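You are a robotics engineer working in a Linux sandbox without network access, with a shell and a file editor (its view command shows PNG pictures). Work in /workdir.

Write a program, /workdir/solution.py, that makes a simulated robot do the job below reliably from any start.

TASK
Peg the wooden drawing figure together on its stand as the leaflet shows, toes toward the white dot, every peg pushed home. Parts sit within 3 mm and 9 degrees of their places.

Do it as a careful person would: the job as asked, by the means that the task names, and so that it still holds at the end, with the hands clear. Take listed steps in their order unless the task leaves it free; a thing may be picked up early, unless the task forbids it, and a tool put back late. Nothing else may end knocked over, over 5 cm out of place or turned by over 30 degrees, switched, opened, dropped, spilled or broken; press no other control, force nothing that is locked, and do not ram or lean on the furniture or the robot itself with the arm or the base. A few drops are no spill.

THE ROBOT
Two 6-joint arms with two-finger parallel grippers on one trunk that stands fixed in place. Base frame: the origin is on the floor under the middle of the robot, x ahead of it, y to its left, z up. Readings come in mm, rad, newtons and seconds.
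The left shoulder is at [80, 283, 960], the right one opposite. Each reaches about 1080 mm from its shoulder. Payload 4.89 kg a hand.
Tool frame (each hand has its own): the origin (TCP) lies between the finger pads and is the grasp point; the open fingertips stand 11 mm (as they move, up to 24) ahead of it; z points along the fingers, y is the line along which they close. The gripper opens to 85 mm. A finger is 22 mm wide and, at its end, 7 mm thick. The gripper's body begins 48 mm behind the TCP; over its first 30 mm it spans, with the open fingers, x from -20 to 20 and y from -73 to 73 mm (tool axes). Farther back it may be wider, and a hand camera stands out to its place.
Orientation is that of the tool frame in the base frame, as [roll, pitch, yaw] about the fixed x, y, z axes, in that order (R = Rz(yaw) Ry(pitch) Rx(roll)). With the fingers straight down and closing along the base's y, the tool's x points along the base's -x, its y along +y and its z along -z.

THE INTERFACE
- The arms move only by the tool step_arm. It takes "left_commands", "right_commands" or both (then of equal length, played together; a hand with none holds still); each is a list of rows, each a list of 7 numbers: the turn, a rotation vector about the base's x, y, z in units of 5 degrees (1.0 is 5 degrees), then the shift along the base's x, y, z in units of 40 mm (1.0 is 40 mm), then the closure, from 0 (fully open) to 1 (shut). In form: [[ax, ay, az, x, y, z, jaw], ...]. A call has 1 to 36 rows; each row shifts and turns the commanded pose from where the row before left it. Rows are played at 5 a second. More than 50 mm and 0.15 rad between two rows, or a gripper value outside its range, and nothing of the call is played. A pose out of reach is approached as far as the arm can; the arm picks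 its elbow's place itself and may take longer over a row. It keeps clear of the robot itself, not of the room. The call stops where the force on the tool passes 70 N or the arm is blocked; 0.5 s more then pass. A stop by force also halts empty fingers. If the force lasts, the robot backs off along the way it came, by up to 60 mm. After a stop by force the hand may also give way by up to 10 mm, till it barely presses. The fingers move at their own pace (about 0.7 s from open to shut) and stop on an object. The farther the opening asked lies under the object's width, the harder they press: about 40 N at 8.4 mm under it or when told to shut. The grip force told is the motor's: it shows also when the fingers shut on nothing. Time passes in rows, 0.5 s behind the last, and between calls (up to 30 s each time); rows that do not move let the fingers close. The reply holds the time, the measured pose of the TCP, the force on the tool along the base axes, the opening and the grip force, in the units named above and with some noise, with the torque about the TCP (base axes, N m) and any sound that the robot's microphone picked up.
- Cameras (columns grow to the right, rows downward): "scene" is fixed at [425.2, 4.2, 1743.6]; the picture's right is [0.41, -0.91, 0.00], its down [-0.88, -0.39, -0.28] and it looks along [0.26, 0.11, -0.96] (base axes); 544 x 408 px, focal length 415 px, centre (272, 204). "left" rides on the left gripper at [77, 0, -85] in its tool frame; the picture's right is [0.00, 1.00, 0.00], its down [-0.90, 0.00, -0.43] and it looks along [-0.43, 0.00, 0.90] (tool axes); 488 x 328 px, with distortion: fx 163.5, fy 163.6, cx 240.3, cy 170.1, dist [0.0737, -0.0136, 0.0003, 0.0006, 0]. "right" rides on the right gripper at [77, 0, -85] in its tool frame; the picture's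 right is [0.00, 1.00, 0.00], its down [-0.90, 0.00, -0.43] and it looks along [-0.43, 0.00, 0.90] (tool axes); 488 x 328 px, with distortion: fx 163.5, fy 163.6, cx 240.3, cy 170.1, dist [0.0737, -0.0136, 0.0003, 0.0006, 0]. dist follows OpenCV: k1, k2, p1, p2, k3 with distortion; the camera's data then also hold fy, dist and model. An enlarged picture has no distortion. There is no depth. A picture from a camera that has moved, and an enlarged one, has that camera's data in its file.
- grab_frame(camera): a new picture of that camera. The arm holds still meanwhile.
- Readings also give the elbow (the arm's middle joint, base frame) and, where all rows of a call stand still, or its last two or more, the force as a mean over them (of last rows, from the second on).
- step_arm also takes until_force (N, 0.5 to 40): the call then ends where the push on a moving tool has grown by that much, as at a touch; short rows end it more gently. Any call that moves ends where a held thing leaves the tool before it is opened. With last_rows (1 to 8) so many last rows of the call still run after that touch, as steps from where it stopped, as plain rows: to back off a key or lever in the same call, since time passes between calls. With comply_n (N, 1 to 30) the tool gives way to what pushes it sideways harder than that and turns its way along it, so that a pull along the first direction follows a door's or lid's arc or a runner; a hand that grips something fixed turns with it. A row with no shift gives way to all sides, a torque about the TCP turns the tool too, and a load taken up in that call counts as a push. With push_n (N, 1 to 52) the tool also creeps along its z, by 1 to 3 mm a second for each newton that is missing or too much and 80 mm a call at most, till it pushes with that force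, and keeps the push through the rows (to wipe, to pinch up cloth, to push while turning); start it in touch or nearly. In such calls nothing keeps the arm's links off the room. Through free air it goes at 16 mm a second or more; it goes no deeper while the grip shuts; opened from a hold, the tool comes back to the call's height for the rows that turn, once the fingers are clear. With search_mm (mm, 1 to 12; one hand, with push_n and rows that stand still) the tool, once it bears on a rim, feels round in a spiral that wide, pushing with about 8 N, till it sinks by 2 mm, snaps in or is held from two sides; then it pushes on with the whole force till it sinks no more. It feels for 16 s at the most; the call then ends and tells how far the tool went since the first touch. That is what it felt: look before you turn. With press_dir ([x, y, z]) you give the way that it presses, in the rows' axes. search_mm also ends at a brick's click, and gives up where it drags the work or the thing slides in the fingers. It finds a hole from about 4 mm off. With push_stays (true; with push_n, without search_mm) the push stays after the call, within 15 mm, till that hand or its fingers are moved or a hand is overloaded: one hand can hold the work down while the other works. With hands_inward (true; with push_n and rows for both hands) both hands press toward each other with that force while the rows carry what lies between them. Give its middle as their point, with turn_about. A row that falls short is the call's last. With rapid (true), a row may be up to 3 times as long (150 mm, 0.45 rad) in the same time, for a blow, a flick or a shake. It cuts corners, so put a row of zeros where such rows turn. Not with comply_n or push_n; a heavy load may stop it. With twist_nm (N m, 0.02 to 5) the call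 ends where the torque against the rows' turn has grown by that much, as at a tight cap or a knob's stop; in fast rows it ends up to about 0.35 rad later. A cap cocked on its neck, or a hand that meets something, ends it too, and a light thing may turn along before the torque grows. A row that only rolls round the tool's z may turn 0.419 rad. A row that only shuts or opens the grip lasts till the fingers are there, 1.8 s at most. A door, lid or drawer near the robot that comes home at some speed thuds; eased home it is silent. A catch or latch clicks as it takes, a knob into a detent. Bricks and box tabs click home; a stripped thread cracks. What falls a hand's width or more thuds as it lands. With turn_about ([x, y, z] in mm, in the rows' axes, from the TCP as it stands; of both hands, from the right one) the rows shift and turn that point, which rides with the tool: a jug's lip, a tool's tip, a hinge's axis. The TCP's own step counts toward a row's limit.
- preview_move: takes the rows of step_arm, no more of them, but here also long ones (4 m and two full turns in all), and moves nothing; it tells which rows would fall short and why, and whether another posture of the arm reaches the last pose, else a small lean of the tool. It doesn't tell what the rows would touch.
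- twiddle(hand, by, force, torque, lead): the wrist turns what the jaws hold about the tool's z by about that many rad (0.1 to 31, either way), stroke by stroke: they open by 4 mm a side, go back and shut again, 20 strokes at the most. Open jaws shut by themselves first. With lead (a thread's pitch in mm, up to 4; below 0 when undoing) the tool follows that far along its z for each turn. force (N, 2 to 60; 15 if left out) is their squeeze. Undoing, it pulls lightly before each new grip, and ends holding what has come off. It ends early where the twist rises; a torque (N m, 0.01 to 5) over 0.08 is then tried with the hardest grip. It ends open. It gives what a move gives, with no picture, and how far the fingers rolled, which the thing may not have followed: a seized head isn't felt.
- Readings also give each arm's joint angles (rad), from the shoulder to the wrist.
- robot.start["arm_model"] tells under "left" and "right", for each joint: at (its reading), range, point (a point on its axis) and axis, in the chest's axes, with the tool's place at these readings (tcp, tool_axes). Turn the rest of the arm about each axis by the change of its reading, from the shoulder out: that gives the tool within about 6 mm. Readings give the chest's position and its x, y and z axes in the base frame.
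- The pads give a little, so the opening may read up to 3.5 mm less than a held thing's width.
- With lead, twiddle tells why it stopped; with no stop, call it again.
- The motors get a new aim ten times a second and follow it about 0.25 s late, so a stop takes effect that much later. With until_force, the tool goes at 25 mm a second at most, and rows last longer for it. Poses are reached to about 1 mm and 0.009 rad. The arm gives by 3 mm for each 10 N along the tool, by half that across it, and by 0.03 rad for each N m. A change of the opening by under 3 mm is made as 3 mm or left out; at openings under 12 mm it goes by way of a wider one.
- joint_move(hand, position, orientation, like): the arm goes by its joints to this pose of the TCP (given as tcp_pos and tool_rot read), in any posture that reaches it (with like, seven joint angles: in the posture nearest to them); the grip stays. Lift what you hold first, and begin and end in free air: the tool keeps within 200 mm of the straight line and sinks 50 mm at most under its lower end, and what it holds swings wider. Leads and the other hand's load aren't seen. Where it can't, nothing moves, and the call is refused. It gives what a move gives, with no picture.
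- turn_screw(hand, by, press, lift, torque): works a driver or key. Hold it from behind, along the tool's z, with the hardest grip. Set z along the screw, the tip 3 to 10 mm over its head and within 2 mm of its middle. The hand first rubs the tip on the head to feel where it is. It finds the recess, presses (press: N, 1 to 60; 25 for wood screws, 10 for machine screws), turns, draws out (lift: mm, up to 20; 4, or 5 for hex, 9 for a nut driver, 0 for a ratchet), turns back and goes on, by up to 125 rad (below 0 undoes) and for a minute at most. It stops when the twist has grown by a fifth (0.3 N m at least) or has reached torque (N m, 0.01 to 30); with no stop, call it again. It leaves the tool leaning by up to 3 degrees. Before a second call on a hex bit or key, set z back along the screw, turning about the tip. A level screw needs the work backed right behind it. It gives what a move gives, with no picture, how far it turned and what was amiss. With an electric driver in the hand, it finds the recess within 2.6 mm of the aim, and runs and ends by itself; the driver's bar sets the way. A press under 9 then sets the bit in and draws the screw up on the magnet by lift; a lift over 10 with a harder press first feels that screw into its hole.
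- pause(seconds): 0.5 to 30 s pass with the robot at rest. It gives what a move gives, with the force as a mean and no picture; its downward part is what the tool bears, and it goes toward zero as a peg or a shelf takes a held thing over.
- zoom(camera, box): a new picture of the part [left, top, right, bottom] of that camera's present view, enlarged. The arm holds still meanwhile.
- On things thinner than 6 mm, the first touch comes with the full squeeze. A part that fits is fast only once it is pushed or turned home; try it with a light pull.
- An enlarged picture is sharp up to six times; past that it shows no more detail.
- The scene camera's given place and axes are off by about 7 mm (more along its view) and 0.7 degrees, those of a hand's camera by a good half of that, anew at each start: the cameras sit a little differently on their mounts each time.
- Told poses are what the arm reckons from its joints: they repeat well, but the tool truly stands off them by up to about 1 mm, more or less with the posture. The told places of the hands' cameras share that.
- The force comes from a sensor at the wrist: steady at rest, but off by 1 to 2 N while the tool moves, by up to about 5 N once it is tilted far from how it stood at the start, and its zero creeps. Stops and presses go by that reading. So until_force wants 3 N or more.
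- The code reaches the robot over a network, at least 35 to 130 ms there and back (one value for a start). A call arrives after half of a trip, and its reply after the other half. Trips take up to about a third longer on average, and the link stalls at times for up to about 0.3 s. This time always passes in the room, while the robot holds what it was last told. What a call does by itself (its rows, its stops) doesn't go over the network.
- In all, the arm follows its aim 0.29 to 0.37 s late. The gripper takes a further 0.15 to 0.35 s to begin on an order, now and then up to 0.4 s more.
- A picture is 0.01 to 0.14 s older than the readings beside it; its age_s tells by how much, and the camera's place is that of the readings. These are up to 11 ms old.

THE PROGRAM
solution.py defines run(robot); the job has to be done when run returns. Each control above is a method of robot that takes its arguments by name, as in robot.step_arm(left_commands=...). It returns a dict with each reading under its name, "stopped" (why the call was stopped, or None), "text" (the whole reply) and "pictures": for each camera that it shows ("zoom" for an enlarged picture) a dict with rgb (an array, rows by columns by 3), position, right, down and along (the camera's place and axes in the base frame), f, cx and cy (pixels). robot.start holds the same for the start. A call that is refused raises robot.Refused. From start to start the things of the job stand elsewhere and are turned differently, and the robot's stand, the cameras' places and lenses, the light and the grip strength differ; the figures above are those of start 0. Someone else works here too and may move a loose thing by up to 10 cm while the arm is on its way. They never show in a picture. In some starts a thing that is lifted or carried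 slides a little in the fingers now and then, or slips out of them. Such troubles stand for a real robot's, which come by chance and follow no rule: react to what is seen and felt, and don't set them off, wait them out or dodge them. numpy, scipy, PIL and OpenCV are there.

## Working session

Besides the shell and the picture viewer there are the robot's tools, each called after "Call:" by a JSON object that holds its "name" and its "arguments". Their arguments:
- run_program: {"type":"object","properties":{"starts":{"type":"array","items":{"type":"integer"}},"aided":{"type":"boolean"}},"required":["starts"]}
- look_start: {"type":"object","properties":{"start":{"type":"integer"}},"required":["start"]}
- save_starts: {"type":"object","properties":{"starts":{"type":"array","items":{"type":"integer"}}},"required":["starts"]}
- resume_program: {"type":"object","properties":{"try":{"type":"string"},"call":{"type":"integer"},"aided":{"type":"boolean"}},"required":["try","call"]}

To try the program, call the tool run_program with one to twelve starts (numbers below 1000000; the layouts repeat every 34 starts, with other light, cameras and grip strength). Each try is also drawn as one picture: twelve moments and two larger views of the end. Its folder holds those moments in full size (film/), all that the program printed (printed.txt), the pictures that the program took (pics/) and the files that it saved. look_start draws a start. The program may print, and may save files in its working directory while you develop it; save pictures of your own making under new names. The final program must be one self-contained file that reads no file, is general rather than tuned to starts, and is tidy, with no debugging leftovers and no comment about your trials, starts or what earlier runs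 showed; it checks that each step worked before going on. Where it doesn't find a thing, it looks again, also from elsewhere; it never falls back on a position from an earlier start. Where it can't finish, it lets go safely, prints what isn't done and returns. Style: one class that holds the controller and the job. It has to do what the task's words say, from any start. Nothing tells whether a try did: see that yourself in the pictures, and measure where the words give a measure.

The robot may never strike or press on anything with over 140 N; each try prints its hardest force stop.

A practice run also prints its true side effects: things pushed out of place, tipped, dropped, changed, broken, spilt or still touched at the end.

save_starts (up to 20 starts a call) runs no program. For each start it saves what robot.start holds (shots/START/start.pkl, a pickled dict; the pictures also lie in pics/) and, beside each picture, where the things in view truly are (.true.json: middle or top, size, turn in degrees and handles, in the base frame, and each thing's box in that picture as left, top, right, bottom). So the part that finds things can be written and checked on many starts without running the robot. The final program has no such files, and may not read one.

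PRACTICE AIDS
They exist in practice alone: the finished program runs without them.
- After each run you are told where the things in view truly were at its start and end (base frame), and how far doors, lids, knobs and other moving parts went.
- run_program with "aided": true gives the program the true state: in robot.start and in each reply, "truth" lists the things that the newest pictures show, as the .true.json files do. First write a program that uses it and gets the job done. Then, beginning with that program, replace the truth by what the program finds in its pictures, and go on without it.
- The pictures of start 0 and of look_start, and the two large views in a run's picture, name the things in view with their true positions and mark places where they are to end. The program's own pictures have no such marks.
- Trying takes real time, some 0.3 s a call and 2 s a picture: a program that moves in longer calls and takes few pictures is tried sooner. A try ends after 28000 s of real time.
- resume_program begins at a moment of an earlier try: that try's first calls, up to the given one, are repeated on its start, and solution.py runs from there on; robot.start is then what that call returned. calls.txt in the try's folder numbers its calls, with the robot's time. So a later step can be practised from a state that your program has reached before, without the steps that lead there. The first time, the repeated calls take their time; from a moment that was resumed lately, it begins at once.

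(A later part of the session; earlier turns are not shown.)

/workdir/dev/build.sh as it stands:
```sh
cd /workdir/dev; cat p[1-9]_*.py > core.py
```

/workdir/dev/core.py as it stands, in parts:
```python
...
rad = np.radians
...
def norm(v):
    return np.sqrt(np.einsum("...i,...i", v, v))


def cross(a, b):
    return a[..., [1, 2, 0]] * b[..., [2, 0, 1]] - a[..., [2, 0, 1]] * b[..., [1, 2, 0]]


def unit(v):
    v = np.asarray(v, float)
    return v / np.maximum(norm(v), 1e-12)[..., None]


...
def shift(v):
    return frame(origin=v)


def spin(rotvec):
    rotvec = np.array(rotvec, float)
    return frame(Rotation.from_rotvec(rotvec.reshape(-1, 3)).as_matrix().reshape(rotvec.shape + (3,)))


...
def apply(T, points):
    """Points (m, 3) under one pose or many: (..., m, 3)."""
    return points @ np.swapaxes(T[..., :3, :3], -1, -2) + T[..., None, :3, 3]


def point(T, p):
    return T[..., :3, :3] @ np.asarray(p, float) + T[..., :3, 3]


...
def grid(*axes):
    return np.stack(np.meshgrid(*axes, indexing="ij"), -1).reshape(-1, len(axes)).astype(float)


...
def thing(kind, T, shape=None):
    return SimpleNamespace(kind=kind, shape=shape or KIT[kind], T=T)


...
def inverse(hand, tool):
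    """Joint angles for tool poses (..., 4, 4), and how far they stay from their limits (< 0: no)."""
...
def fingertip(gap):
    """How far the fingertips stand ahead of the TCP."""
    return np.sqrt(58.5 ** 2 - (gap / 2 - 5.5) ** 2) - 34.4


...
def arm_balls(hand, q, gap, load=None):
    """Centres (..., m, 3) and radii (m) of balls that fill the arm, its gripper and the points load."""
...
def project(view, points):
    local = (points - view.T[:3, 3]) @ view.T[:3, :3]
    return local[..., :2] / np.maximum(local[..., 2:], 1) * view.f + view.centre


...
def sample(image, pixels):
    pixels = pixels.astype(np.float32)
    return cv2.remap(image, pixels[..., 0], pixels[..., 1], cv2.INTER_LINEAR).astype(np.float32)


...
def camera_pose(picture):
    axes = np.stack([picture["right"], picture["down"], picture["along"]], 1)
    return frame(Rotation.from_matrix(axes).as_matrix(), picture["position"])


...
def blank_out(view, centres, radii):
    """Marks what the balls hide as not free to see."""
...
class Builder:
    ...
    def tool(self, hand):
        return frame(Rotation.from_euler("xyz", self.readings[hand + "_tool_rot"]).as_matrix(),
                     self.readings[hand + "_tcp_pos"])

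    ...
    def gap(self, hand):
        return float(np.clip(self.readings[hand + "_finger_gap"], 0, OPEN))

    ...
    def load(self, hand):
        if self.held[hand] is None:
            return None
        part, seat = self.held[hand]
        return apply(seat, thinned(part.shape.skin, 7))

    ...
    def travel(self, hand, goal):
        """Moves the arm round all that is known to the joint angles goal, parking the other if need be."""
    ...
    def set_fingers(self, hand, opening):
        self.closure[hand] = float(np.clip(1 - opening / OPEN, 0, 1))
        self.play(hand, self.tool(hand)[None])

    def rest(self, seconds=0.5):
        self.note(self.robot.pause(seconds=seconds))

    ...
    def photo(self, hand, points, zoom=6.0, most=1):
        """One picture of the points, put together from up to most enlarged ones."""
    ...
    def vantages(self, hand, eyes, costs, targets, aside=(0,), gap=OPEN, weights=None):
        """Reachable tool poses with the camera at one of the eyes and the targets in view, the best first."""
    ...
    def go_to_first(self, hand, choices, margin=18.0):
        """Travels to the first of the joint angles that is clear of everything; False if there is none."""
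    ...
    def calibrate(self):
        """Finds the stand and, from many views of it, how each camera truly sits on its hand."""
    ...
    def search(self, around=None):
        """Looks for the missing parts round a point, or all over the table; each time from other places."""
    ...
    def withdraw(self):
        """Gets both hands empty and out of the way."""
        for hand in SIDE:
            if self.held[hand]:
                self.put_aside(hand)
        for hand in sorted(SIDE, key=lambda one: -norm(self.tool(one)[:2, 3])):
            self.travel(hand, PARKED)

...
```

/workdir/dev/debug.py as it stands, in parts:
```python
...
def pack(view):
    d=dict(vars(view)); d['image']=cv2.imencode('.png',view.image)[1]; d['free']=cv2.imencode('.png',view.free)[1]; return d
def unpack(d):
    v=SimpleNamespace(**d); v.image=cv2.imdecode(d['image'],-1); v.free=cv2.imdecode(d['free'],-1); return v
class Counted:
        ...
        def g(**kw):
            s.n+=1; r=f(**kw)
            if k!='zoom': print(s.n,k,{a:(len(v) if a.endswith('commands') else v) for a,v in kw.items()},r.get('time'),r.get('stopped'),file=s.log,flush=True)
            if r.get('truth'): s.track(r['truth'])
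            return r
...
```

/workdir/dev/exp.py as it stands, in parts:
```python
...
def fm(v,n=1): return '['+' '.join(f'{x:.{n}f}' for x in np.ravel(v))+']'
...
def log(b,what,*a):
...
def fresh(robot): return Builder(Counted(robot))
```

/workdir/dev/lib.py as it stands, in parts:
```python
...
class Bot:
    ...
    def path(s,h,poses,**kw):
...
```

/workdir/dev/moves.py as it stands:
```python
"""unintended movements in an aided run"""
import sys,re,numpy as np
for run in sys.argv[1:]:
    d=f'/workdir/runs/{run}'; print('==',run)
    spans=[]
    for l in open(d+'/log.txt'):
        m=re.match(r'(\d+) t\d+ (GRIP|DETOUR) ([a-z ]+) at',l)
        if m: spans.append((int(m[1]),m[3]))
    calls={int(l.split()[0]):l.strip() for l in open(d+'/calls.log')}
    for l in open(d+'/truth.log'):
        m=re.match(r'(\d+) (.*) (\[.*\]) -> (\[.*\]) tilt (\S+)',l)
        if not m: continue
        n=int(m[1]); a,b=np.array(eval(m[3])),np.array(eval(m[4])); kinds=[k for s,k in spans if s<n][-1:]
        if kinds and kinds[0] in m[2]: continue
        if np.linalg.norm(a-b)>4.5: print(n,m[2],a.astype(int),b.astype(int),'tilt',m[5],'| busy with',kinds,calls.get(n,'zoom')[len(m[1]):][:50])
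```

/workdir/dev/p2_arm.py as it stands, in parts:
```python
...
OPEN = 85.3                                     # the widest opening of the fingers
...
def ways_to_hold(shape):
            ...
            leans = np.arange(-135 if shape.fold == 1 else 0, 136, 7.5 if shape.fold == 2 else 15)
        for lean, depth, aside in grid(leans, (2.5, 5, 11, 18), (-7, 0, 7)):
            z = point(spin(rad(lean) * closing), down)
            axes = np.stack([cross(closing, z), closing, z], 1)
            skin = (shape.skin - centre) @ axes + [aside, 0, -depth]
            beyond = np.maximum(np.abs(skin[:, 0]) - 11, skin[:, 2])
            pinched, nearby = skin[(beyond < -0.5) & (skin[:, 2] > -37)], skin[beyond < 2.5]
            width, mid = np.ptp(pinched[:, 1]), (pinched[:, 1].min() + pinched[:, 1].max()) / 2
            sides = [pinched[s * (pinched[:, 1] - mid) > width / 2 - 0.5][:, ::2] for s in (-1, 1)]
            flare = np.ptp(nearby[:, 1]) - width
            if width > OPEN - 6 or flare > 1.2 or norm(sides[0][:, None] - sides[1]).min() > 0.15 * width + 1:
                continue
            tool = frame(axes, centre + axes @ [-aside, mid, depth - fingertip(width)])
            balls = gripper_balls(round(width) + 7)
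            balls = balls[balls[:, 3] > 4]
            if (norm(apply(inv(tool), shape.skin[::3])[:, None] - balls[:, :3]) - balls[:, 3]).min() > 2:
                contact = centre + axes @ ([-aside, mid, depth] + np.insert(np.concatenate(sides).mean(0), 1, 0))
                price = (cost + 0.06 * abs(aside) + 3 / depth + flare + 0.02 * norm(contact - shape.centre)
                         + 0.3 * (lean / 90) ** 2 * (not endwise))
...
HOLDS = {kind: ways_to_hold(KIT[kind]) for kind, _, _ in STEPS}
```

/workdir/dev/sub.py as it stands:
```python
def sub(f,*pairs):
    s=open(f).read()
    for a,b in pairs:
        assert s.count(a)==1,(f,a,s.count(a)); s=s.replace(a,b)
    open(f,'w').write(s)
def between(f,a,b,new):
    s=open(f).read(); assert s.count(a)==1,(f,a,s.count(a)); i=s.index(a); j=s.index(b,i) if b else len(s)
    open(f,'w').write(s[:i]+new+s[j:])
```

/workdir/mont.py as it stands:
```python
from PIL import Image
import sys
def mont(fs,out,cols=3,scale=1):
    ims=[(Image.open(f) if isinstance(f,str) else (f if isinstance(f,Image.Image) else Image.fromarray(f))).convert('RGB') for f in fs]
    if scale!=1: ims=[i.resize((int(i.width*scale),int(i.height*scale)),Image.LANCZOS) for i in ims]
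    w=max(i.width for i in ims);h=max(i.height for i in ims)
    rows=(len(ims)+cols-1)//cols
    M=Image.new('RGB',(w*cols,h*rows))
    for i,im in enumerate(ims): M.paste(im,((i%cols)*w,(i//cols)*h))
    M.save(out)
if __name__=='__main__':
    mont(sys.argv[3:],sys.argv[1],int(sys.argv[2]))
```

Call:
{"name": "run_program", "arguments": {"starts": [3,7,1,9], "aided": true}}

```text
start 3: the program ran to its end; ended at 1003 s after 653 calls; force stops 0; side effects: none; picture: runs/022_start3/film.png
truly, at the start (base frame, mm): figure stand middle [883.0, 24.0, 748.0], turned 18.0 degrees; wooden foot middle [738.0, 31.0, 753.0], turned 160.0 degrees; wooden shin middle [740.0, 313.0, 772.0], turned -90.0 degrees; wooden thigh middle [679.0, 293.0, 747.0], turned -65.0 degrees; wooden foot middle [660.0, 135.0, 753.0], turned -100.0 degrees; wooden shin middle [930.0, -313.0, 772.0], turned -90.0 degrees; wooden thigh middle [692.0, -253.0, 747.0], turned -21.0 degrees; wooden pelvis middle [755.0, 114.0, 757.0], turned -4.0 degrees; waist ball middle [705.0, -426.0, 744.0], turned -69.0 degrees; wooden chest middle [741.0, -94.0, 767.0], turned 99.0 degrees; wooden neck middle [954.0, 210.0, 750.0], turned -167.0 degrees; wooden head middle [686.0, -65.0, 758.0], turned -23.0 degrees; red beret middle [889.0, 226.0, 748.0], turned -62.0 degrees; wooden upper arm middle [974.0, 158.0, 745.0], turned -89.0 degrees; wooden forearm middle [814.0, 350.0, 760.0], turned -52.0 degrees; wooden hand middle [740.0, 235.0, 758.0], turned -90.0 degrees
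truly, at the end (base frame, mm): figure stand middle [883.0, 24.0, 748.0], turned 18.0 degrees; wooden foot middle [792.0, 32.0, 746.0], turned 159.0 degrees; wooden shin middle [740.0, 313.0, 772.0], turned -90.0 degrees; wooden thigh middle [679.0, 293.0, 747.0], turned -65.0 degrees; wooden foot middle [683.0, 52.0, 753.0], turned -122.0 degrees; wooden shin middle [930.0, -313.0, 772.0], turned -90.0 degrees; wooden thigh middle [692.0, -253.0, 747.0], turned -21.0 degrees; wooden pelvis middle [755.0, 114.0, 757.0], turned -4.0 degrees; waist ball middle [705.0, -426.0, 744.0], turned -69.0 degrees; wooden chest middle [741.0, -94.0, 767.0], turned 99.0 degrees; wooden neck middle [954.0, 210.0, 750.0], turned -167.0 degrees; wooden head middle [686.0, -65.0, 758.0], turned -23.0 degrees; red beret middle [889.0, 226.0, 748.0], turned -62.0 degrees; wooden upper arm middle [974.0, 158.0, 745.0], turned -89.0 degrees; wooden forearm middle [814.0, 350.0, 760.0], turned -52.0 degrees; wooden hand middle [740.0, 235.0, 758.0], turned -90.0 degrees

start 7: the program ran to its end; ended at 1270 s after 770 calls; force stops 0; side effects: none; picture: runs/022_start7/film.png
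truly, at the start (base frame, mm): figure stand middle [838.0, 152.0, 748.0], turned 148.0 degrees; wooden foot middle [729.0, 324.0, 753.0], turned -159.0 degrees; wooden shin middle [690.0, 413.0, 772.0], turned -90.0 degrees; wooden thigh middle [946.0, 374.0, 765.0], turned 57.0 degrees; wooden foot middle [589.0, 110.0, 738.0], turned 90.0 degrees; wooden shin middle [880.0, -213.0, 772.0], turned -90.0 degrees; wooden thigh middle [737.0, -258.0, 747.0], turned 155.0 degrees; wooden pelvis middle [716.0, 218.0, 757.0], turned 92.0 degrees; waist ball middle [900.0, -270.0, 752.0], turned 147.0 degrees; wooden chest middle [694.0, 34.0, 767.0], turned 156.0 degrees; wooden neck middle [671.0, 157.0, 750.0], turned -132.0 degrees; wooden head middle [822.0, -2.0, 758.0], turned 174.0 degrees; red beret middle [921.0, 285.0, 748.0], turned -72.0 degrees; wooden upper arm middle [663.0, 204.0, 764.0], turned -86.0 degrees; wooden forearm middle [633.0, 224.0, 760.0], turned -97.0 degrees; wooden hand middle [690.0, 335.0, 758.0], turned -90.0 degrees
truly, at the end (base frame, mm): figure stand middle [838.0, 152.0, 748.0], turned 148.0 degrees; wooden foot middle [753.0, 19.0, 753.0], turned -109.0 degrees; wooden shin middle [690.0, 413.0, 772.0], turned -90.0 degrees; wooden thigh middle [946.0, 374.0, 765.0], turned 57.0 degrees; wooden foot middle [775.0, 92.0, 746.0], turned 64.0 degrees; wooden shin middle [880.0, -213.0, 772.0], turned -90.0 degrees; wooden thigh middle [736.0, -258.0, 747.0], turned 155.0 degrees; wooden pelvis middle [724.0, 163.0, 757.0], turned 91.0 degrees; waist ball middle [900.0, -270.0, 752.0], turned 147.0 degrees; wooden chest middle [682.0, 60.0, 751.0], turned -148.0 degrees; wooden neck middle [671.0, 157.0, 750.0], turned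 -132.0 degrees; wooden head middle [822.0, -2.0, 758.0], turned 174.0 degrees; red beret middle [921.0, 285.0, 748.0], turned -72.0 degrees; wooden upper arm middle [663.0, 204.0, 764.0], turned -86.0 degrees; wooden forearm middle [633.0, 224.0, 760.0], turned -97.0 degrees; wooden hand middle [690.0, 335.0, 758.0], turned -90.0 degrees

start 1: the program ran to its end; ended at 1360 s after 771 calls; force stops 0; side effects: none; picture: runs/022_start1/film.png
truly, at the start (base frame, mm): figure stand middle [689.0, 54.0, 748.0], turned 131.0 degrees; wooden foot middle [738.0, 262.0, 753.0], turned -171.0 degrees; wooden shin middle [690.0, 363.0, 772.0], turned -90.0 degrees; wooden thigh middle [630.0, 386.0, 747.0], turned 177.0 degrees; wooden foot middle [611.0, -172.0, 753.0], turned -17.0 degrees; wooden shin middle [879.0, -263.0, 772.0], turned -90.0 degrees; wooden thigh middle [750.0, -377.0, 739.0], turned 44.0 degrees; wooden pelvis middle [823.0, 155.0, 757.0], turned -136.0 degrees; waist ball middle [913.0, -300.0, 752.0], turned -115.0 degrees; wooden chest middle [879.0, -107.0, 769.0], turned -90.0 degrees; wooden neck middle [897.0, 125.0, 750.0], turned -40.0 degrees; wooden head middle [883.0, 19.0, 758.0], turned 3.0 degrees; red beret middle [829.0, 279.0, 749.0], turned -165.0 degrees; wooden upper arm middle [674.0, 166.0, 764.0], turned 134.0 degrees; wooden forearm middle [614.0, 348.0, 760.0], turned -71.0 degrees; wooden hand middle [690.0, 285.0, 758.0], turned -90.0 degrees
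truly, at the end (base frame, mm): figure stand middle [689.0, 54.0, 748.0], turned 131.0 degrees; wooden foot middle [822.0, 13.0, 753.0], turned -169.0 degrees; wooden shin middle [690.0, 363.0, 772.0], turned -90.0 degrees; wooden thigh middle [630.0, 386.0, 747.0], turned 177.0 degrees; wooden foot middle [776.0, -23.0, 753.0], turned 27.0 degrees; wooden shin middle [879.0, -263.0, 772.0], turned -90.0 degrees; wooden thigh middle [750.0, -377.0, 739.0], turned 44.0 degrees; wooden pelvis middle [823.0, 155.0, 757.0], turned -136.0 degrees; waist ball middle [913.0, -300.0, 752.0], turned -115.0 degrees; wooden chest middle [879.0, -107.0, 769.0], turned -90.0 degrees; wooden neck middle [897.0, 125.0, 750.0], turned -40.0 degrees; wooden head middle [883.0, 19.0, 758.0], turned 3.0 degrees; red beret middle [829.0, 279.0, 749.0], turned -165.0 degrees; wooden upper arm middle [674.0, 166.0, 764.0], turned 134.0 degrees; wooden forearm middle [614.0, 348.0, 760.0], turned -71.0 degrees; wooden hand middle [690.0, 285.0, 758.0], turned -90.0 degrees

start 9: the program ran to its end; ended at 1429 s after 948 calls; force stops 0; side effects: none; picture: runs/022_start9/film.png
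truly, at the start (base frame, mm): figure stand middle [805.0, 150.0, 748.0], turned -90.0 degrees; wooden foot middle [667.0, 170.0, 753.0], turned 43.0 degrees; wooden shin middle [690.0, 463.0, 772.0], turned -90.0 degrees; wooden thigh middle [918.0, 514.0, 747.0], turned -13.0 degrees; wooden foot middle [627.0, 259.0, 753.0], turned 59.0 degrees; wooden shin middle [880.0, -163.0, 772.0], turned -90.0 degrees; wooden thigh middle [628.0, -158.0, 747.0], turned -125.0 degrees; wooden pelvis middle [727.0, 397.0, 752.0], turned 93.0 degrees; waist ball middle [643.0, -218.0, 752.0], turned 30.0 degrees; wooden chest middle [880.0, 32.0, 767.0], turned 150.0 degrees; wooden neck middle [709.0, 271.0, 750.0], turned -142.0 degrees; wooden head middle [640.0, 46.0, 758.0], turned 135.0 degrees; red beret middle [830.0, 256.0, 749.0], turned 71.0 degrees; wooden upper arm middle [875.0, 244.0, 764.0], turned 119.0 degrees; wooden forearm middle [949.0, 447.0, 752.0], turned 35.0 degrees; wooden hand middle [690.0, 385.0, 758.0], turned -90.0 degrees
truly, at the end (base frame, mm): figure stand middle [805.0, 150.0, 748.0], turned -90.0 degrees; wooden foot middle [686.0, 96.0, 753.0], turned 7.0 degrees; wooden shin middle [690.0, 463.0, 772.0], turned -90.0 degrees; wooden thigh middle [918.0, 514.0, 747.0], turned -13.0 degrees; wooden foot middle [637.0, 147.0, 753.0], turned 17.0 degrees; wooden shin middle [880.0, -163.0, 772.0], turned -90.0 degrees; wooden thigh middle [628.0, -158.0, 747.0], turned -125.0 degrees; wooden pelvis middle [727.0, 397.0, 752.0], turned 93.0 degrees; waist ball middle [643.0, -218.0, 752.0], turned 30.0 degrees; wooden chest middle [880.0, 32.0, 767.0], turned 150.0 degrees; wooden neck middle [709.0, 271.0, 750.0], turned -142.0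 degrees; wooden head middle [640.0, 46.0, 758.0], turned 135.0 degrees; red beret middle [830.0, 256.0, 749.0], turned 71.0 degrees; wooden upper arm middle [875.0, 244.0, 764.0], turned 119.0 degrees; wooden forearm middle [949.0, 447.0, 752.0], turned 35.0 degrees; wooden hand middle [690.0, 385.0, 758.0], turned -90.0 degrees
```

```bash
cd /workdir; cat > dev/t_tries.py <<'E'
import sys,re
for run in sys.argv[1:]:
    print('==',run); cur=None; rows=[]
    for l in open(f'runs/{run}/log.txt',errors='replace'):
        if ' TRY ' in l:
            cur=[l.split()[0],re.sub(r'foot at\[.*?\] ','',l.split('TRY ')[1].strip()).replace('skew ','s').replace('-0.0','0').replace(' 0.0',' 0')]; rows.append(cur)
        elif cur is not None:
            if ' held ' in l:
                v=[float(x) for x in re.search(r'\[(.*?)\]',l).group(1).split()]; cur.append(f"h{max(map(abs,v[:3])):.0f}/{max(map(abs,v[3:])):.0f}")
            elif ' miss ' in l: cur.append('MISS'+l.split('miss')[1].strip()[:12])
            elif ' look ' in l and float(l.split()[3])<.72: cur.append('look'+l.split()[3])
            elif 'SETBACK' in l and 'get hold' not in l: cur.append(l.split('SETBACK')[1].strip()[:40])
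            elif 'no grip' in l: cur.append('-')
    for r in rows: print(*r)
E
python dev/t_tries.py 022_start3 022_start7 022_start1 022_start9 | sed 's/=[0-9.]* / /; s/ c \[.*\] tilt/ T/'
```

```text
= 022_start3
181 t0>0 r0/w33/d5/x-1 z [0.0 0 -1.0] s09 T 0 h0/0
208 t0>0 l30/w32/d4/x-1 z [-0.5 0 -0.9] s0.0 T 29 MISSNone 13.7 32
283 t0>0 r30/w33/d6/x-1 z [-0.5 0 -0.9] s0.0 T 30 h3/0
309 t1>0 r0/w33/d6/x-6 z [0.0 0 -1.0] s0.09 T 1 h0/0
337 t0>0 r0/w33/d5/x-1 z [0.0 0 -1.0] s09 T 0 h0/1
362 t0>0 r30/w33/d5/x-0 z [0.5 0 -0.9] s09 T 30 h3/0
389 t0>0 l45/w33/d6/x4 z [0.7 0 -0.7] s0.0 T 45 h1/0
412 t0>0 l0/w33/d6/x0 z [0.0 0 -1.0] s0.0 T 0 h1/1
437 t0>0 l15/w33/d6/x-1 z [0.3 0 -1.0] s0.0 T 15 h1/1
463 t0>0 r0/w33/d6/x7 z [0.0 0 -1.0] s0.0 T 0 h0/0
488 t2>0 l0/w33/d5/x1 z [0.0 0 -1.0] s0.09 T 2 h1/1
512 t0>0 r0/w33/d5/x6 z [0.0 0 -1.0] s09 T 0 look0.00 the foot is not where it was - - - -
574 t0>0 l0/w33/d6/x0 z [0.0 0 -1.0] s0.0 T 0 h0/0 -
601 t0>0 l30/w33/d6/x6 z [0.5 0 -0.9] s0.09 T 30 h1/0 - -
627 t2>0 r0/w33/d6/x0 z [0.0 0 -1.0] s0.0 T 2 h1/1
= 022_start7
173 t90>86 r45/w33/d4/x-6 z [-0.7 -0.1 -0.7] s0.09 T 45 h1/1
200 t0>0 r30/w33/d5/x5 z [0.5 0 -0.9] s09 T 30 h2/0
227 t1>0 r15/w33/d5/x5 z [0.3 0 -1.0] s09 T 14 h1/0
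251 t91>86 r90/w33/d4/x-4 z [-1.0 0 0] s0.0 T 4 h0/1 look0.43
335 t52>86 r60/w33/d4/x-6 z [-0.9 0 -0.5] s0.0 T 7 h1/0
359 t90>86 r120/w33/d4/x-6 z [-0.9 0 0.5] s0.0 T 29 h0/1
386 t90>86 r120/w33/d4/x6 z [-0.9 0 0.5] s0 T 29 h1/1
413 t89>86 r90/w33/d4/x-0 z [-1.0 -0.1 0] s0.09 T 0 h1/1
438 t0>0 r0/w33/d6/x1 z [0.0 0 -1.0] s0.09 T 0 h1/1
461 t0>0 r15/w33/d6/x-6 z [0.3 0 -1.0] s0.0 T 15 h0/0
486 t88>86 r90/w33/d5/x-7 z [-1.0 0 0] s0.0 T 5 h0/0
512 t1>0 l15/w33/d6/x-1 z [0.3 0 -1.0] s0.0 T 16 h1/0
540 t1>0 r30/w33/d6/x3 z [0.5 0 -0.9] s0.0 T 31 h2/0
565 t2>0 r15/w33/d6/x6 z [0.3 0 -1.0] s09 T 12 h0/0
588 t88>86 r90/w33/d4/x0 z [-1.0 0 0] s0.0 T 5 h1/1
616 t89>86 r60/w33/d3/x5 z [-0.9 0 -0.5] s0.0 T 29 MISSNone 0.0 33. -
689 t0>0 r0/w33/d6/x-7 z [0.0 0 -1.0] s09 T 0 h1/1
715 t0>0 l0/w33/d6/x6 z [0.0 0 -1.0] s09 T 0 h0/0
744 t0>0 l0/w33/d5/x-6 z [0.0 0 -1.0] s0.09 T 0 h1/0 - -
= 022_start1
173 t0>0 r30/w33/d6/x6 z [-0.5 0 -0.9] s0.09 T 30 h2/0
198 t0>0 l0/w33/d5/x1 z [0.0 0 -1.0] s0.09 T 0 h0/0
225 t0>0 r0/w33/d6/x-1 z [0.0 0 -1.0] s09 T 0 h0/0
253 t0>0 r0/w33/d5/x6 z [0.0 0 -1.0] s09 T 0 h0/0
277 t0>0 r15/w33/d6/x1 z [0.3 0 -1.0] s0.0 T 14 h0/0
303 t0>0 r15/w33/d6/x7 z [-0.3 0 -1.0] s0.0 T 15 h1/0
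329 t2>0 l0/w33/d5/x1 z [0.0 0 -1.0] s0.09 T 2 h1/2
357 t0>0 l0/w33/d5/x1 z [0.0 0 -1.0] s0.09 T 0 h0/0
380 t0>0 r45/w33/d5/x-5 z [0.7 0.1 -0.7] s0.09 T 45 h2/1
405 t0>0 r30/w33/d6/x6 z [0.5 0 -0.9] s0.09 T 29 h2/0
430 t1>0 r15/w33/d6/x0 z [0.3 0 -1.0] s0.09 T 13 h0/0
456 t1>0 l30/w33/d6/x-6 z [-0.5 0 -0.9] s09 T 31 h0/0
479 t0>0 r0/w33/d5/x6 z [0.0 0 -1.0] s09 T 0 h0/0
505 t2>0 l15/w33/d6/x-6 z [-0.3 0 -1.0] s0.09 T 17 h1/1
532 t0>0 l15/w33/d5/x-6 z [0.3 0 -1.0] s0.09 T 14 h1/0
557 t1>0 l0/w33/d5/x-6 z [0.0 0 -1.0] s0.09 T 1 h1/0
581 t1>0 l15/w33/d6/x-1 z [0.3 0 -1.0] s0.0 T 13 h0/0
603 t0>0 l30/w32/d4/x1 z [0.5 0 -0.9] s0.0 T 29 MISSNone 13.6 32
678 t0>0 r30/w33/d6/x3 z [0.5 0 -0.9] s0.0 T 30 h2/0
702 t1>0 r15/w33/d6/x0 z [0.3 0 -1.0] s0.09 T 13 h1/1
724 t0>0 r0/w33/d5/x-1 z [0.0 0 -1.0] s09 T 0 h0/0
748 t0>0 r15/w33/d5/x1 z [-0.3 0 -1.0] s0.09 T 15 h1/1
= 022_start9
179 t0>0 r45/w33/d4/x2 z [-0.7 0 -0.7] s0.0 T 45 MISSNone 13.7 33
252 t0>0 r30/w33/d6/x3 z [-0.5 0 -0.9] s0.0 T 30 h2/0 look0.31
332 t0>0 l30/w32/d4/x-6 z [0.5 0 -0.9] s0.0 T 29 MISSNone 13.7 32
403 t0>0 r0/w33/d6/x-7 z [0.0 0 -1.0] s09 T 0 h1/1
426 t0>0 l45/w33/d4/x5 z [0.7 0 -0.7] s0.0 T 45 h1/1
455 t0>0 r15/w33/d6/x7 z [0.3 0 -1.0] s0.09 T 14 h1/0
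480 t0>0 l0/w33/d6/x0 z [0.0 0 -1.0] s0.0 T 0 h1/0
509 t1>0 l15/w33/d6/x2 z [-0.3 0 -1.0] s0.0 T 16 h1/1
537 t1>0 r30/w33/d5/x5 z [0.5 0 -0.9] s09 T 31 h4/1
562 t2>0 l0/w33/d6/x7 z [0.0 0 -1.0] s0.0 T 2 h1/0
587 t0>0 r15/w33/d6/x1 z [0.3 0 -1.0] s0.0 T 15 h1/1
614 t0>0 r15/w33/d6/x7 z [0.3 0 -1.0] s0.09 T 15 h1/1
639 t1>0 l30/w32/d4/x6 z [0.5 0 -0.9] s0.0 T 31 MISSNone 13.7 32
713 t0>0 l15/w33/d5/x5 z [-0.3 0 -1.0] s09 T 14 h1/1
739 t0>0 l15/w33/d6/x7 z [0.3 0 -1.0] s0.09 T 15 h1/0
765 t0>0 l15/w33/d5/x5 z [-0.3 0 -1.0] s09 T 15 h1/0
790 t0>0 r0/w33/d5/x1 z [0.0 0 -1.0] s0.09 T 0 h1/1
818 t0>0 l0/w33/d5/x-1 z [0.0 0 -1.0] s09 T 0 h0/0
844 t0>0 r30/w33/d6/x-5 z [0.5 0 -0.9] s0.0 T 29 h2/0
872 t2>0 r45/w33/d6/x-4 z [0.7 0 -0.7] s0.0 T 47 h2/1
898 t0>0 r0/w33/d6/x-7 z [0.0 0 -1.0] s09 T 0 h1/1
923 t0>0 l15/w33/d6/x-0 z [0.3 0 -1.0] s09 T 14 h0/1
```

```bash
cd /workdir/dev; cat > t_bite.py <<'E'
from exp import *
import re,glob
H=HOLDS['foot']; S=KIT['foot']; seen={}
for f in glob.glob('../runs/022_start*/log.txt'):
    L=open(f,errors='replace').read().split(' TRY ')[1:]
    for t in L:
        z=np.array(re.search(r' z \[(.*?)\]',t).group(1).split(),float); c=np.array(re.search(r' c \[(.*?)\]',t).group(1).split(),float); sk=float(re.search(r'skew (\S+)',t).group(1))
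        x=float(re.search(r'/x(-?\d+)',t).group(1)); cx=np.einsum('nij,nj->ni',inv(H.tool)[:,:3],np.c_[H.contact,np.ones(len(H))])[:,0]
        k=int(np.argmin(norm(H.tool[:,:3,2]-z)*5+norm(H.contact-c)+abs(H.tool[:,0,1]-sk)*9+abs(cx-x)*.3))
        seen.setdefault(k,[]).append(' miss ' in t)
rows=[]
for k,m in seen.items():
    h=H[k]; P3=apply(inv(h.tool),S.skin); inside=np.minimum(11-abs(P3[:,0]),fingertip(h.width)-P3[:,2])
    bites=[inside[s*P3[:,1]>h.width/2-.5].max() for s in(-1,1)]
    shrink=[h.width-np.ptp(P3[inside>m_,1]) for m_ in (1.5,2.5,3.5)]
    rows.append((min(bites),sum(m),len(m),fm(h.tool[:3,2]),fm(h.contact),round(h.width,1),fm(bites),fm(shrink),round(h.cost,1)))
for r in sorted(rows)[:22]: print(*r[1:])
E
python t_bite.py
```

```text
1 1 [0.5 0.0 -0.9] [-0.6 8.8 13.3] 32.5 [0.8 5.5] [2.0 4.0 6.0] 3.8
1 1 [0.5 0.0 -0.9] [-0.6 8.8 13.3] 32.5 [5.5 0.8] [2.0 4.0 6.0] 3.8
1 1 [0.5 0.0 -0.9] [-0.6 8.8 13.3] 32.5 [7.5 0.8] [2.0 4.0 17.5] 3.3
1 1 [-0.5 0.0 -0.9] [0.8 8.6 13.0] 32.2 [7.5 1.1] [1.7 3.7 17.2] 3.6
1 1 [-0.9 0.0 -0.5] [1.3 9.0 12.8] 33.0 [4.5 1.1] [0.9 1.8 3.0] 3.9
1 1 [-0.7 0.0 -0.7] [1.0 9.0 12.2] 33.0 [1.9 7.5] [0.0 0.9 2.5] 2.8
0 1 [0.7 0.0 -0.7] [-0.8 9.0 12.4] 33.0 [2.2 5.4] [0.3 1.8 2.5] 3.3
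0 1 [-0.9 0.0 0.5] [2.1 9.1 4.1] 32.8 [4.0 7.4] [0.0 0.0 0.0] 2.3
0 1 [-0.9 0.0 0.5] [2.1 9.1 4.1] 32.8 [7.4 4.0] [0.0 0.0 0.0] 2.3
0 2 [0.0 0.0 -1.0] [-0.3 9.0 10.0] 33.0 [4.0 6.0] [0.0 0.0 0.3] 2.8
0 1 [-1.0 0.0 -0.0] [1.2 9.0 10.3] 33.0 [4.5 4.2] [0.0 0.2 0.2] 3.6
0 1 [0.0 0.0 -1.0] [0.1 9.0 9.6] 33.0 [11.0 4.2] [0.0 0.0 0.0] 2.4
0 1 [-0.9 0.0 -0.5] [2.1 9.1 4.4] 32.8 [4.5 6.9] [0.0 0.0 0.0] 1.8
0 2 [-0.3 0.0 -1.0] [-0.9 9.1 7.8] 33.3 [4.5 7.3] [0.0 0.0 0.0] 2.4
0 1 [0.3 0.0 -1.0] [1.0 9.0 7.4] 33.4 [7.3 4.6] [-0.0 -0.0 -0.0] 2.4
0 1 [0.5 0.0 -0.9] [0.0 9.0 8.9] 33.0 [4.7 10.7] [0.0 0.0 0.0] 1.8
0 2 [0.5 0.0 -0.9] [0.9 9.0 7.5] 33.4 [9.8 4.8] [-0.0 -0.0 0.3] 2.4
0 2 [0.5 -0.0 -0.9] [-0.9 9.1 7.9] 33.3 [10.5 4.8] [0.0 0.0 0.2] 2.4
0 1 [-1.0 0.0 -0.0] [2.2 9.1 4.2] 32.8 [4.9 7.8] [0.0 0.0 0.0] 2.0
0 1 [-1.0 0.0 -0.0] [1.5 9.0 7.3] 33.0 [7.8 4.9] [0.0 0.2 0.2] 4.0
0 2 [0.0 0.0 -1.0] [-0.5 9.1 7.6] 33.3 [4.9 6.9] [0.2 0.2 0.2] 2.4
0 1 [-0.5 -0.0 -0.9] [1.0 9.0 7.4] 33.4 [10.6 4.9] [-0.0 0.1 0.3] 2.4
```

```bash
cd /workdir; python dev/moves.py 022_start7 022_start3 022_start1 022_start9 2>&1 | grep -v foot | cut -c1-200; grep -a "chest\|pelvis" runs/022_start7/truth.log; grep -a -A4 "^251 " runs/022_start7/log.txt | cut -c1-130;  awk '$1>=250 && $1<=290' runs/022_start7/truth.log; grep -a -A4 "^252 " runs/022_start9/log.txt | cut -c1-130;  awk '$1>=252 && $1<=290' runs/022_start9/truth.log
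```

```text
== 022_start7
196 wooden chest [694  34 767] [689  72 751] tilt 86 | busy with []  step_arm {'right_commands': 5, 'until_force': 3} 
201 wooden pelvis [716 218 757] [724 163 757] tilt 0 | busy with []  step_arm {'right_commands': 21} 270.4 None
269 wooden chest [689  72 751] [687  66 752] tilt 85 | busy with []  step_arm {'right_commands': 5} 394.4 None
273 wooden chest [687  66 752] [682  60 751] tilt 86 | busy with []  step_arm {'right_commands': 1} 399.1 None
== 022_start3
== 022_start1
== 022_start9
1 NEW wooden pelvis [716.0, 218.0, 757.0]
1 NEW wooden chest [694.0, 34.0, 767.0]
196 wooden chest [694.0, 34.0, 767.0] -> [689.0, 72.0, 751.0] tilt 86 yaw -151.0
201 wooden pelvis [716.0, 218.0, 757.0] -> [724.0, 163.0, 757.0] tilt 0 yaw 91.0
269 wooden chest [689.0, 72.0, 751.0] -> [687.0, 66.0, 752.0] tilt 85 yaw -149.0
273 wooden chest [687.0, 66.0, 752.0] -> [682.0, 60.0, 751.0] tilt 86 yaw -148.0
251 t347   look 0.92 [-0.7 0.2 4.2 0.1 0.1 -0.4]
251 t347 TRY foot at[735 119 747] t91>86 r90/w33/d4/x-4=2.6 z [-1.0 0.0 -0.0] skew 0.0 c [1.2 9.0 10.3] tilt 4
256 t374   look 0.85 [0.1 0.3 -0.3 -0.7 0.0 -0.0]
268 t392   held 0.88 [-0.3 0.5 0.1 -1.0 0.2 -0.8] gap 33.5
276 t403   look 0.43 [8.0 9.8 13.1 -1.2 -2.7 0.0]
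335 t440 TRY foot at[718 96 750] t52>86 r60/w33/d4/x-6=3.0 z [-0.9 0.0 -0.5] skew 0.0 c [2.1 9.1 4.4] tilt 7
264 wooden foot [733.0, 122.0, 746.0] -> [732.0, 121.0, 766.0] tilt 90 yaw 147.0
265 wooden foot [732.0, 121.0, 766.0] -> [717.0, 102.0, 790.0] tilt 86 yaw 106.0
269 wooden foot [717.0, 102.0, 790.0] -> [717.0, 102.0, 760.0] tilt 85 yaw 111.0
269 wooden chest [689.0, 72.0, 751.0] -> [687.0, 66.0, 752.0] tilt 85 yaw -149.0
273 wooden foot [717.0, 102.0, 760.0] -> [719.0, 99.0, 750.0] tilt 52 yaw 164.0
273 wooden chest [687.0, 66.0, 752.0] -> [682.0, 60.0, 751.0] tilt 86 yaw -148.0
252 t247 TRY foot at[624 261 753] t0>0 r30/w33/d6/x3=1.6 z [-0.5 0.0 -0.9] skew 0.0 c [0.4 9.0 8.5] tilt 30
257 t269   look 0.90 [0.4 -0.7 0.1 -0.3 0.1 0.1]
269 t287   held 0.85 [0.4 -2.3 0.0 0.1 0.1 0.1] gap 33.6
277 t298   look 0.31 [4.5 -2.5 3.9 1.1 4.4 -0.8]
332 t332 TRY foot at[679 173 753] t0>0 l30/w32/d4/x-6=1.6 z [0.5 0.0 -0.9] skew 0.0 c [-0.6 8.8 13.3] tilt 29
265 wooden foot [627.0, 259.0, 753.0] -> [627.0, 259.0, 773.0] tilt 0 yaw 59.0
266 wooden foot [627.0, 259.0, 773.0] -> [658.0, 111.0, 798.0] tilt 1 yaw 105.0
270 wooden foot [658.0, 111.0, 798.0] -> [662.0, 115.0, 755.0] tilt 14 yaw 115.0
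271 wooden foot [662.0, 115.0, 755.0] -> [664.0, 122.0, 753.0] tilt 3 yaw 120.0
```

```bash
cd /workdir; awk '$1>=186 && $1<=202' runs/022_start7/calls.log | cut -c1-170; awk '$1>=180 && $1<=203' runs/022_start7/truth.log; sed -n 1,6p runs/022_start7/log.txt | cut -c1-140;  awk '$1>=266 && $1<=277' runs/022_start9/calls.log | cut -c1-220; ls runs/022_start7/dbg | head -4; python - <<'E'
import cv2,glob,numpy as np
fs=sorted(glob.glob('runs/022_start7/dbg/*.jpg'))[1:3]+glob.glob('runs/022_start9/dbg/0269*.jpg')+glob.glob('runs/022_start9/dbg/0277*.jpg')
cv2.imwrite('tmp.png',np.concatenate([cv2.imread(f) for f in fs],1))
E
```

```text
186 step_arm {'right_commands': 5} 219.5 None
187 step_arm {'right_commands': 36} 228.8 None
188 step_arm {'right_commands': 36} 236.7 None
189 step_arm {'right_commands': 34} 244.2 None
190 pause {'seconds': 0.5} 245.3 None
193 step_arm {'right_commands': 5} 247.6 None
194 step_arm {'right_commands': 1} 248.4 None
195 step_arm {'right_commands': 1} 249.4 None
196 step_arm {'right_commands': 5, 'until_force': 3} 251.3 stopped in row 5 (right hand): the force on the tool changed by as much as was asked; the commanded pose now li
197 step_arm {'right_commands': 1} 252.6 None
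198 step_arm {'right_commands': 9} 255.2 None
199 pause {'seconds': 0.5} 256.2 None
201 step_arm {'right_commands': 21} 270.4 None
202 step_arm {'right_commands': 3} 271.8 None
186 wooden foot [589.0, 110.0, 738.0] -> [589.0, 110.0, 758.0] tilt 90 yaw 90.0
187 wooden foot [589.0, 110.0, 758.0] -> [640.0, 111.0, 792.0] tilt 39 yaw 54.0
188 wooden foot [640.0, 111.0, 792.0] -> [686.0, 130.0, 789.0] tilt 41 yaw -10.0
189 wooden foot [686.0, 130.0, 789.0] -> [733.0, 121.0, 790.0] tilt 86 yaw -171.0
193 wooden foot [733.0, 121.0, 790.0] -> [733.0, 121.0, 750.0] tilt 87 yaw 175.0
196 wooden foot [733.0, 121.0, 750.0] -> [733.0, 122.0, 746.0] tilt 87 yaw 173.0
196 wooden chest [694.0, 34.0, 767.0] -> [689.0, 72.0, 751.0] tilt 86 yaw -151.0
201 wooden pelvis [716.0, 218.0, 757.0] -> [724.0, 163.0, 757.0] tilt 0 yaw 91.0
173 t169 TRY foot at[588 107 737] t90>86 r45/w33/d4/x-6=2.8 z [-0.7 -0.1 -0.7] skew 0.09 c [2.0 9.1 4.7] tilt 45
178 t208   look 0.82 [0.3 -0.6 0.1 0.5 -0.2 -0.1]
192 t245   held 0.76 [-0.2 1.1 1.2 1.0 -0.2 0.1] gap 33.9
200 t256   look 0.81 [0.2 -4.1 0.1 0.1 -0.1 0.6]
200 t256 TRY foot at[730 321 753] t0>0 r30/w33/d5/x5=2.2 z [0.5 0.0 -0.9] skew -0.09 c [0.9 9.0 7.5] tilt 30
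205 t274   look 0.89 [0.0 0.6 -0.3 0.1 0.1 -0.0]
266 step_arm {'right_commands': 24} 286.0 None
267 pause {'seconds': 0.5} 287.1 None
270 step_arm {'right_commands': 5} 289.0 None
271 step_arm {'right_commands': 1} 290.9 None
272 step_arm {'right_commands': 1} 291.8 None
273 step_arm {'right_commands': 6, 'until_force': 3} 293.0 stopped in row 3 (right hand): the force on the tool changed by as much as was asked; the commanded pose now lies on the row's line, as far along as the tool got
274 step_arm {'right_commands': 1} 294.4 None
275 step_arm {'right_commands': 9} 296.9 None
276 pause {'seconds': 0.5} 297.9 None
0178_look.jpg
0192_held.jpg
0200_look.jpg
0205_look.jpg
```

View /workdir/tmp.png

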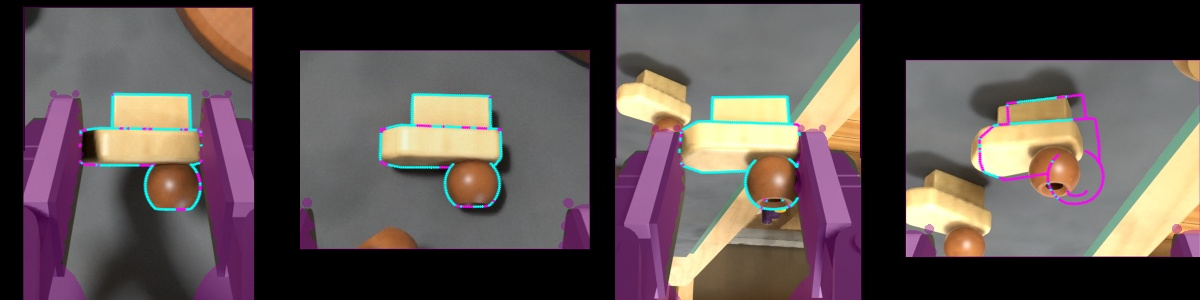

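```bash
cd /workdir; sed -n '270,272p' runs/022_start9/calls.txt | cut -c1-400; ls runs/022_start7/pics | wc -l; ls runs/022_start7/pics | sed -n '200,212p' | tr '\n' ' '; ls runs/022_start7/film
```

```text
270 289.0 s step_arm
271 290.9 s step_arm
272 291.8 s step_arm
526
190_zoom.png 191_zoom.json 191_zoom.png 192_zoom.json 192_zoom.png 193_zoom.json 193_zoom.png 194_zoom.json 194_zoom.png 195_zoom.json 195_zoom.png 196_zoom.json 196_zoom.png 00_0s.png
01_41s.png
02_78s.png
03_115s.png
04_201s.png
05_301s.png
06_391s.png
07_551s.png
08_778s.png
09_960s.png
10_1126s.png
11_1270s.png
```

```bash
cd /workdir/dev; cat > t_rec.py <<'E'
from exp import *
import json
np.set_printoptions(precision=2)
def cam(run,call):
    L=[l.split() for l in open(f'../runs/{run}/calls.txt') if l[0].isdigit()]
    zooms=[int(l[0]) for l in L if 'zoom' in l]; import glob
    fs=sorted(glob.glob(f'../runs/{run}/pics/*_zoom.json'),key=lambda f:int(os.path.basename(f).split('_')[0]))
    return camera_pose(json.load(open(fs[zooms.index(call)])))
T=cam('022_start7',192)@inv(CAMERA); print(T, inverse('right',T))
chest=thing('chest',shift([694,34,748])@spin(rad(156)*Z)); pts=apply(chest.T,chest.shape.skin)
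for dz in (0,-20,-39,-44):
    t=shift(dz*Z)@T; c,r=arm_balls('right',inverse('right',t)[0],34); D=norm(pts[:,None]-c)-r; i,j=np.unravel_index(D.argmin(),D.shape)
    print(dz,D.min().round(1),point(inv(t),pts[i]),point(inv(t),c[j]),r[j])
T=cam('022_start9',269)@inv(CAMERA); print(T); print(inverse('right',shift(np.outer([0,-20,-39],Z))@T))
E
python t_rec.py
```

```text
[[  0.41   0.83   0.37 728.28]
 [  0.62  -0.55   0.55 113.19]
 [  0.67   0.01  -0.74 809.51]
 [  0.     0.     0.     1.  ]] (array([0.41, 0.93, 1.45, 3.03, 1.2 , 2.69]), np.float64(0.28207013273964776))
0 46.8 [-77.98 -13.18 -50.05] [ -42.   -0. -112.] 26.0
-20 27.8 [-65.16 -11.02 -64.76] [ -42.   -0. -112.] 26.0
-39 10.3 [-53.53 -11.22 -79.47] [ -42.   -0. -112.] 26.0
-44 6.0 [-50.2  -11.19 -83.19] [ -42.   -0. -112.] 26.0
[[  0.23  -0.96  -0.14 659.4 ]
 [ -0.83  -0.27   0.48 105.68]
 [ -0.5    0.    -0.86 818.08]
 [  0.     0.     0.     1.  ]]
(array([[ 0.39,  0.85,  1.33,  2.24,  1.05, -1.43],
       [ 0.39,  0.87,  1.33,  2.27,  1.05, -1.43],
       [ 0.39,  0.9 ,  1.34,  2.31,  1.05, -1.43]]), array([0.72, 0.72, 0.72]))
```

```bash
cd /workdir/dev; cat > exp_body.py <<'E'
from exp import *
def go(robot):
    b=fresh(robot); b.withdraw(); b.calibrate(); out=[]
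    c=np.array([640,230,1000.])
    b.set_fingers('left',35)
    for yaw in (0,45,90,135,180,-135,-90,-45):
        T=shift(c)@spin(rad(yaw)*Z)@spin(np.pi*Y); q,s=inverse('left',T)
        if s<0: continue
        b.travel('left',q); b.rest()
        targets=c+grid((-110,110),(-110,110),(-30,330))
        if not out:
            eye=c+[0,-560,110]; b.go_to_first('right',b.vantages('right',eye[None],np.zeros(1),targets)[0])
        v=b.photo('right',targets,6.0,9); v.free[:]=1
        out.append((yaw,pack(v),b.tool('left'),b.gap('left')))
    pickle.dump(out,open('body.pkl','wb'))
E
cat > ../solution.py <<'E'
import sys; sys.path.insert(0,'/workdir/dev')
from exp_body import *
def run(robot):
    go(robot)
E
python - <<'E'
from sub import *
sub('p2_arm.py',("""            sides = [pinched[s * (pinched[:, 1] - mid) > width / 2 - 0.5][:, ::2] for s in (-1, 1)]
""","""            sides = [pinched[s * (pinched[:, 1] - mid) > width / 2 - 0.5][:, ::2] for s in (-1, 1)]
            bite = min(np.minimum(11 - np.abs(side[:, 0]), -side[:, 1]).max() for side in sides)
"""),("if width > OPEN - 6 or flare > 1.2 or norm(","if width > OPEN - 6 or flare > 1.2 or bite < 3.2 or norm("))
E
sh build.sh;  python -c "
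from exp import *
print({k:len(h) for k,h in HOLDS.items()})"
```

```text
{'foot': 2702, 'shin': 660, 'thigh': 602, 'pelvis': 1008, 'waist': 744, 'chest': 1182, 'neck': 324, 'head': 264, 'beret': 240, 'upper arm': 674, 'forearm': 718, 'hand': 1056}
```

Call:
{"name": "run_program", "arguments": {"starts": [3]}}

```text
start 3: the program ran to its end; ended at 133 s after 121 calls; force stops 0; side effects: none; picture: runs/023_start3/film.png
truly, at the start (base frame, mm): figure stand middle [883.0, 24.0, 748.0], turned 18.0 degrees; wooden foot middle [738.0, 31.0, 753.0], turned 160.0 degrees; wooden shin middle [740.0, 313.0, 772.0], turned -90.0 degrees; wooden thigh middle [679.0, 293.0, 747.0], turned -65.0 degrees; wooden foot middle [660.0, 135.0, 753.0], turned -100.0 degrees; wooden shin middle [930.0, -313.0, 772.0], turned -90.0 degrees; wooden thigh middle [692.0, -253.0, 747.0], turned -21.0 degrees; wooden pelvis middle [755.0, 114.0, 757.0], turned -4.0 degrees; waist ball middle [705.0, -426.0, 744.0], turned -69.0 degrees; wooden chest middle [741.0, -94.0, 767.0], turned 99.0 degrees; wooden neck middle [954.0, 210.0, 750.0], turned -167.0 degrees; wooden head middle [686.0, -65.0, 758.0], turned -23.0 degrees; red beret middle [889.0, 226.0, 748.0], turned -62.0 degrees; wooden upper arm middle [974.0, 158.0, 745.0], turned -89.0 degrees; wooden forearm middle [814.0, 350.0, 760.0], turned -52.0 degrees; wooden hand middle [740.0, 235.0, 758.0], turned -90.0 degrees
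truly, at the end (base frame, mm): figure stand middle [883.0, 24.0, 748.0], turned 18.0 degrees; wooden foot middle [738.0, 31.0, 753.0], turned 160.0 degrees; wooden shin middle [740.0, 313.0, 772.0], turned -90.0 degrees; wooden thigh middle [679.0, 293.0, 747.0], turned -65.0 degrees; wooden foot middle [660.0, 135.0, 753.0], turned -100.0 degrees; wooden shin middle [930.0, -313.0, 772.0], turned -90.0 degrees; wooden thigh middle [692.0, -253.0, 747.0], turned -21.0 degrees; wooden pelvis middle [755.0, 114.0, 757.0], turned -4.0 degrees; waist ball middle [705.0, -426.0, 744.0], turned -69.0 degrees; wooden chest middle [741.0, -94.0, 767.0], turned 99.0 degrees; wooden neck middle [954.0, 210.0, 750.0], turned -167.0 degrees; wooden head middle [686.0, -65.0, 758.0], turned -23.0 degrees; red beret middle [889.0, 226.0, 748.0], turned -62.0 degrees; wooden upper arm middle [974.0, 158.0, 745.0], turned -89.0 degrees; wooden forearm middle [814.0, 350.0, 760.0], turned -52.0 degrees; wooden hand middle [740.0, 235.0, 758.0], turned -90.0 degrees
```

```bash
cd /workdir/dev; cat > t_body.py <<'E'
from exp import *
D=pickle.load(open('../runs/023_start3/body.pkl','rb')); ims=[]; S=2.0
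want=[int(a) for a in sys.argv[1:]]
for yaw,v,tool,gap in D:
    if yaw not in want: continue
    v=unpack(v); eye=point(inv(tool),v.T[:3,3]); u=unit(cross(Z,eye)); print(yaw,eye,u)
    zs=np.arange(-300,30,1/S); g=grid(zs,np.arange(-110,110,1/S)); px=project(v,apply(tool,g[:,:1]*Z+g[:,1:]*u)).reshape(len(zs),-1,2)
    v.free[:]=1; c,r=arm_balls('left',inverse('left',tool)[0],gap); blank_out(v,c,r-.4)
    im=(255*(sample(v.image,px)/255)**.6).astype(np.uint8); m=(sample(v.free*255,px)>128).astype(np.uint8)*255
    im[cv2.Canny(m,50,100)>0]=(255,0,255)
    for z in range(-280,21,20):
        for a in range(-100,101,20): cv2.circle(im,(int((a+110)*S),int((z+300)*S)),2 if a==0 or z%100==0 else 1,(0,255,0),-1)
    ims.append(im)
cv2.imwrite('../tmp.png',np.concatenate(ims,1)[...,::-1])
E
python t_body.py 0 90 180 -90 45 135 -45 -135 >/dev/null; python t_body.py 0 90 -90
```

```text
0 [   1.67 -559.83 -109.2 ] [ 1.  0. -0.]
90 [ 559.86   -0.68 -109.84] [ 0.  1. -0.]
-90 [-560.16    0.2  -110.04] [-0. -1.  0.]
```

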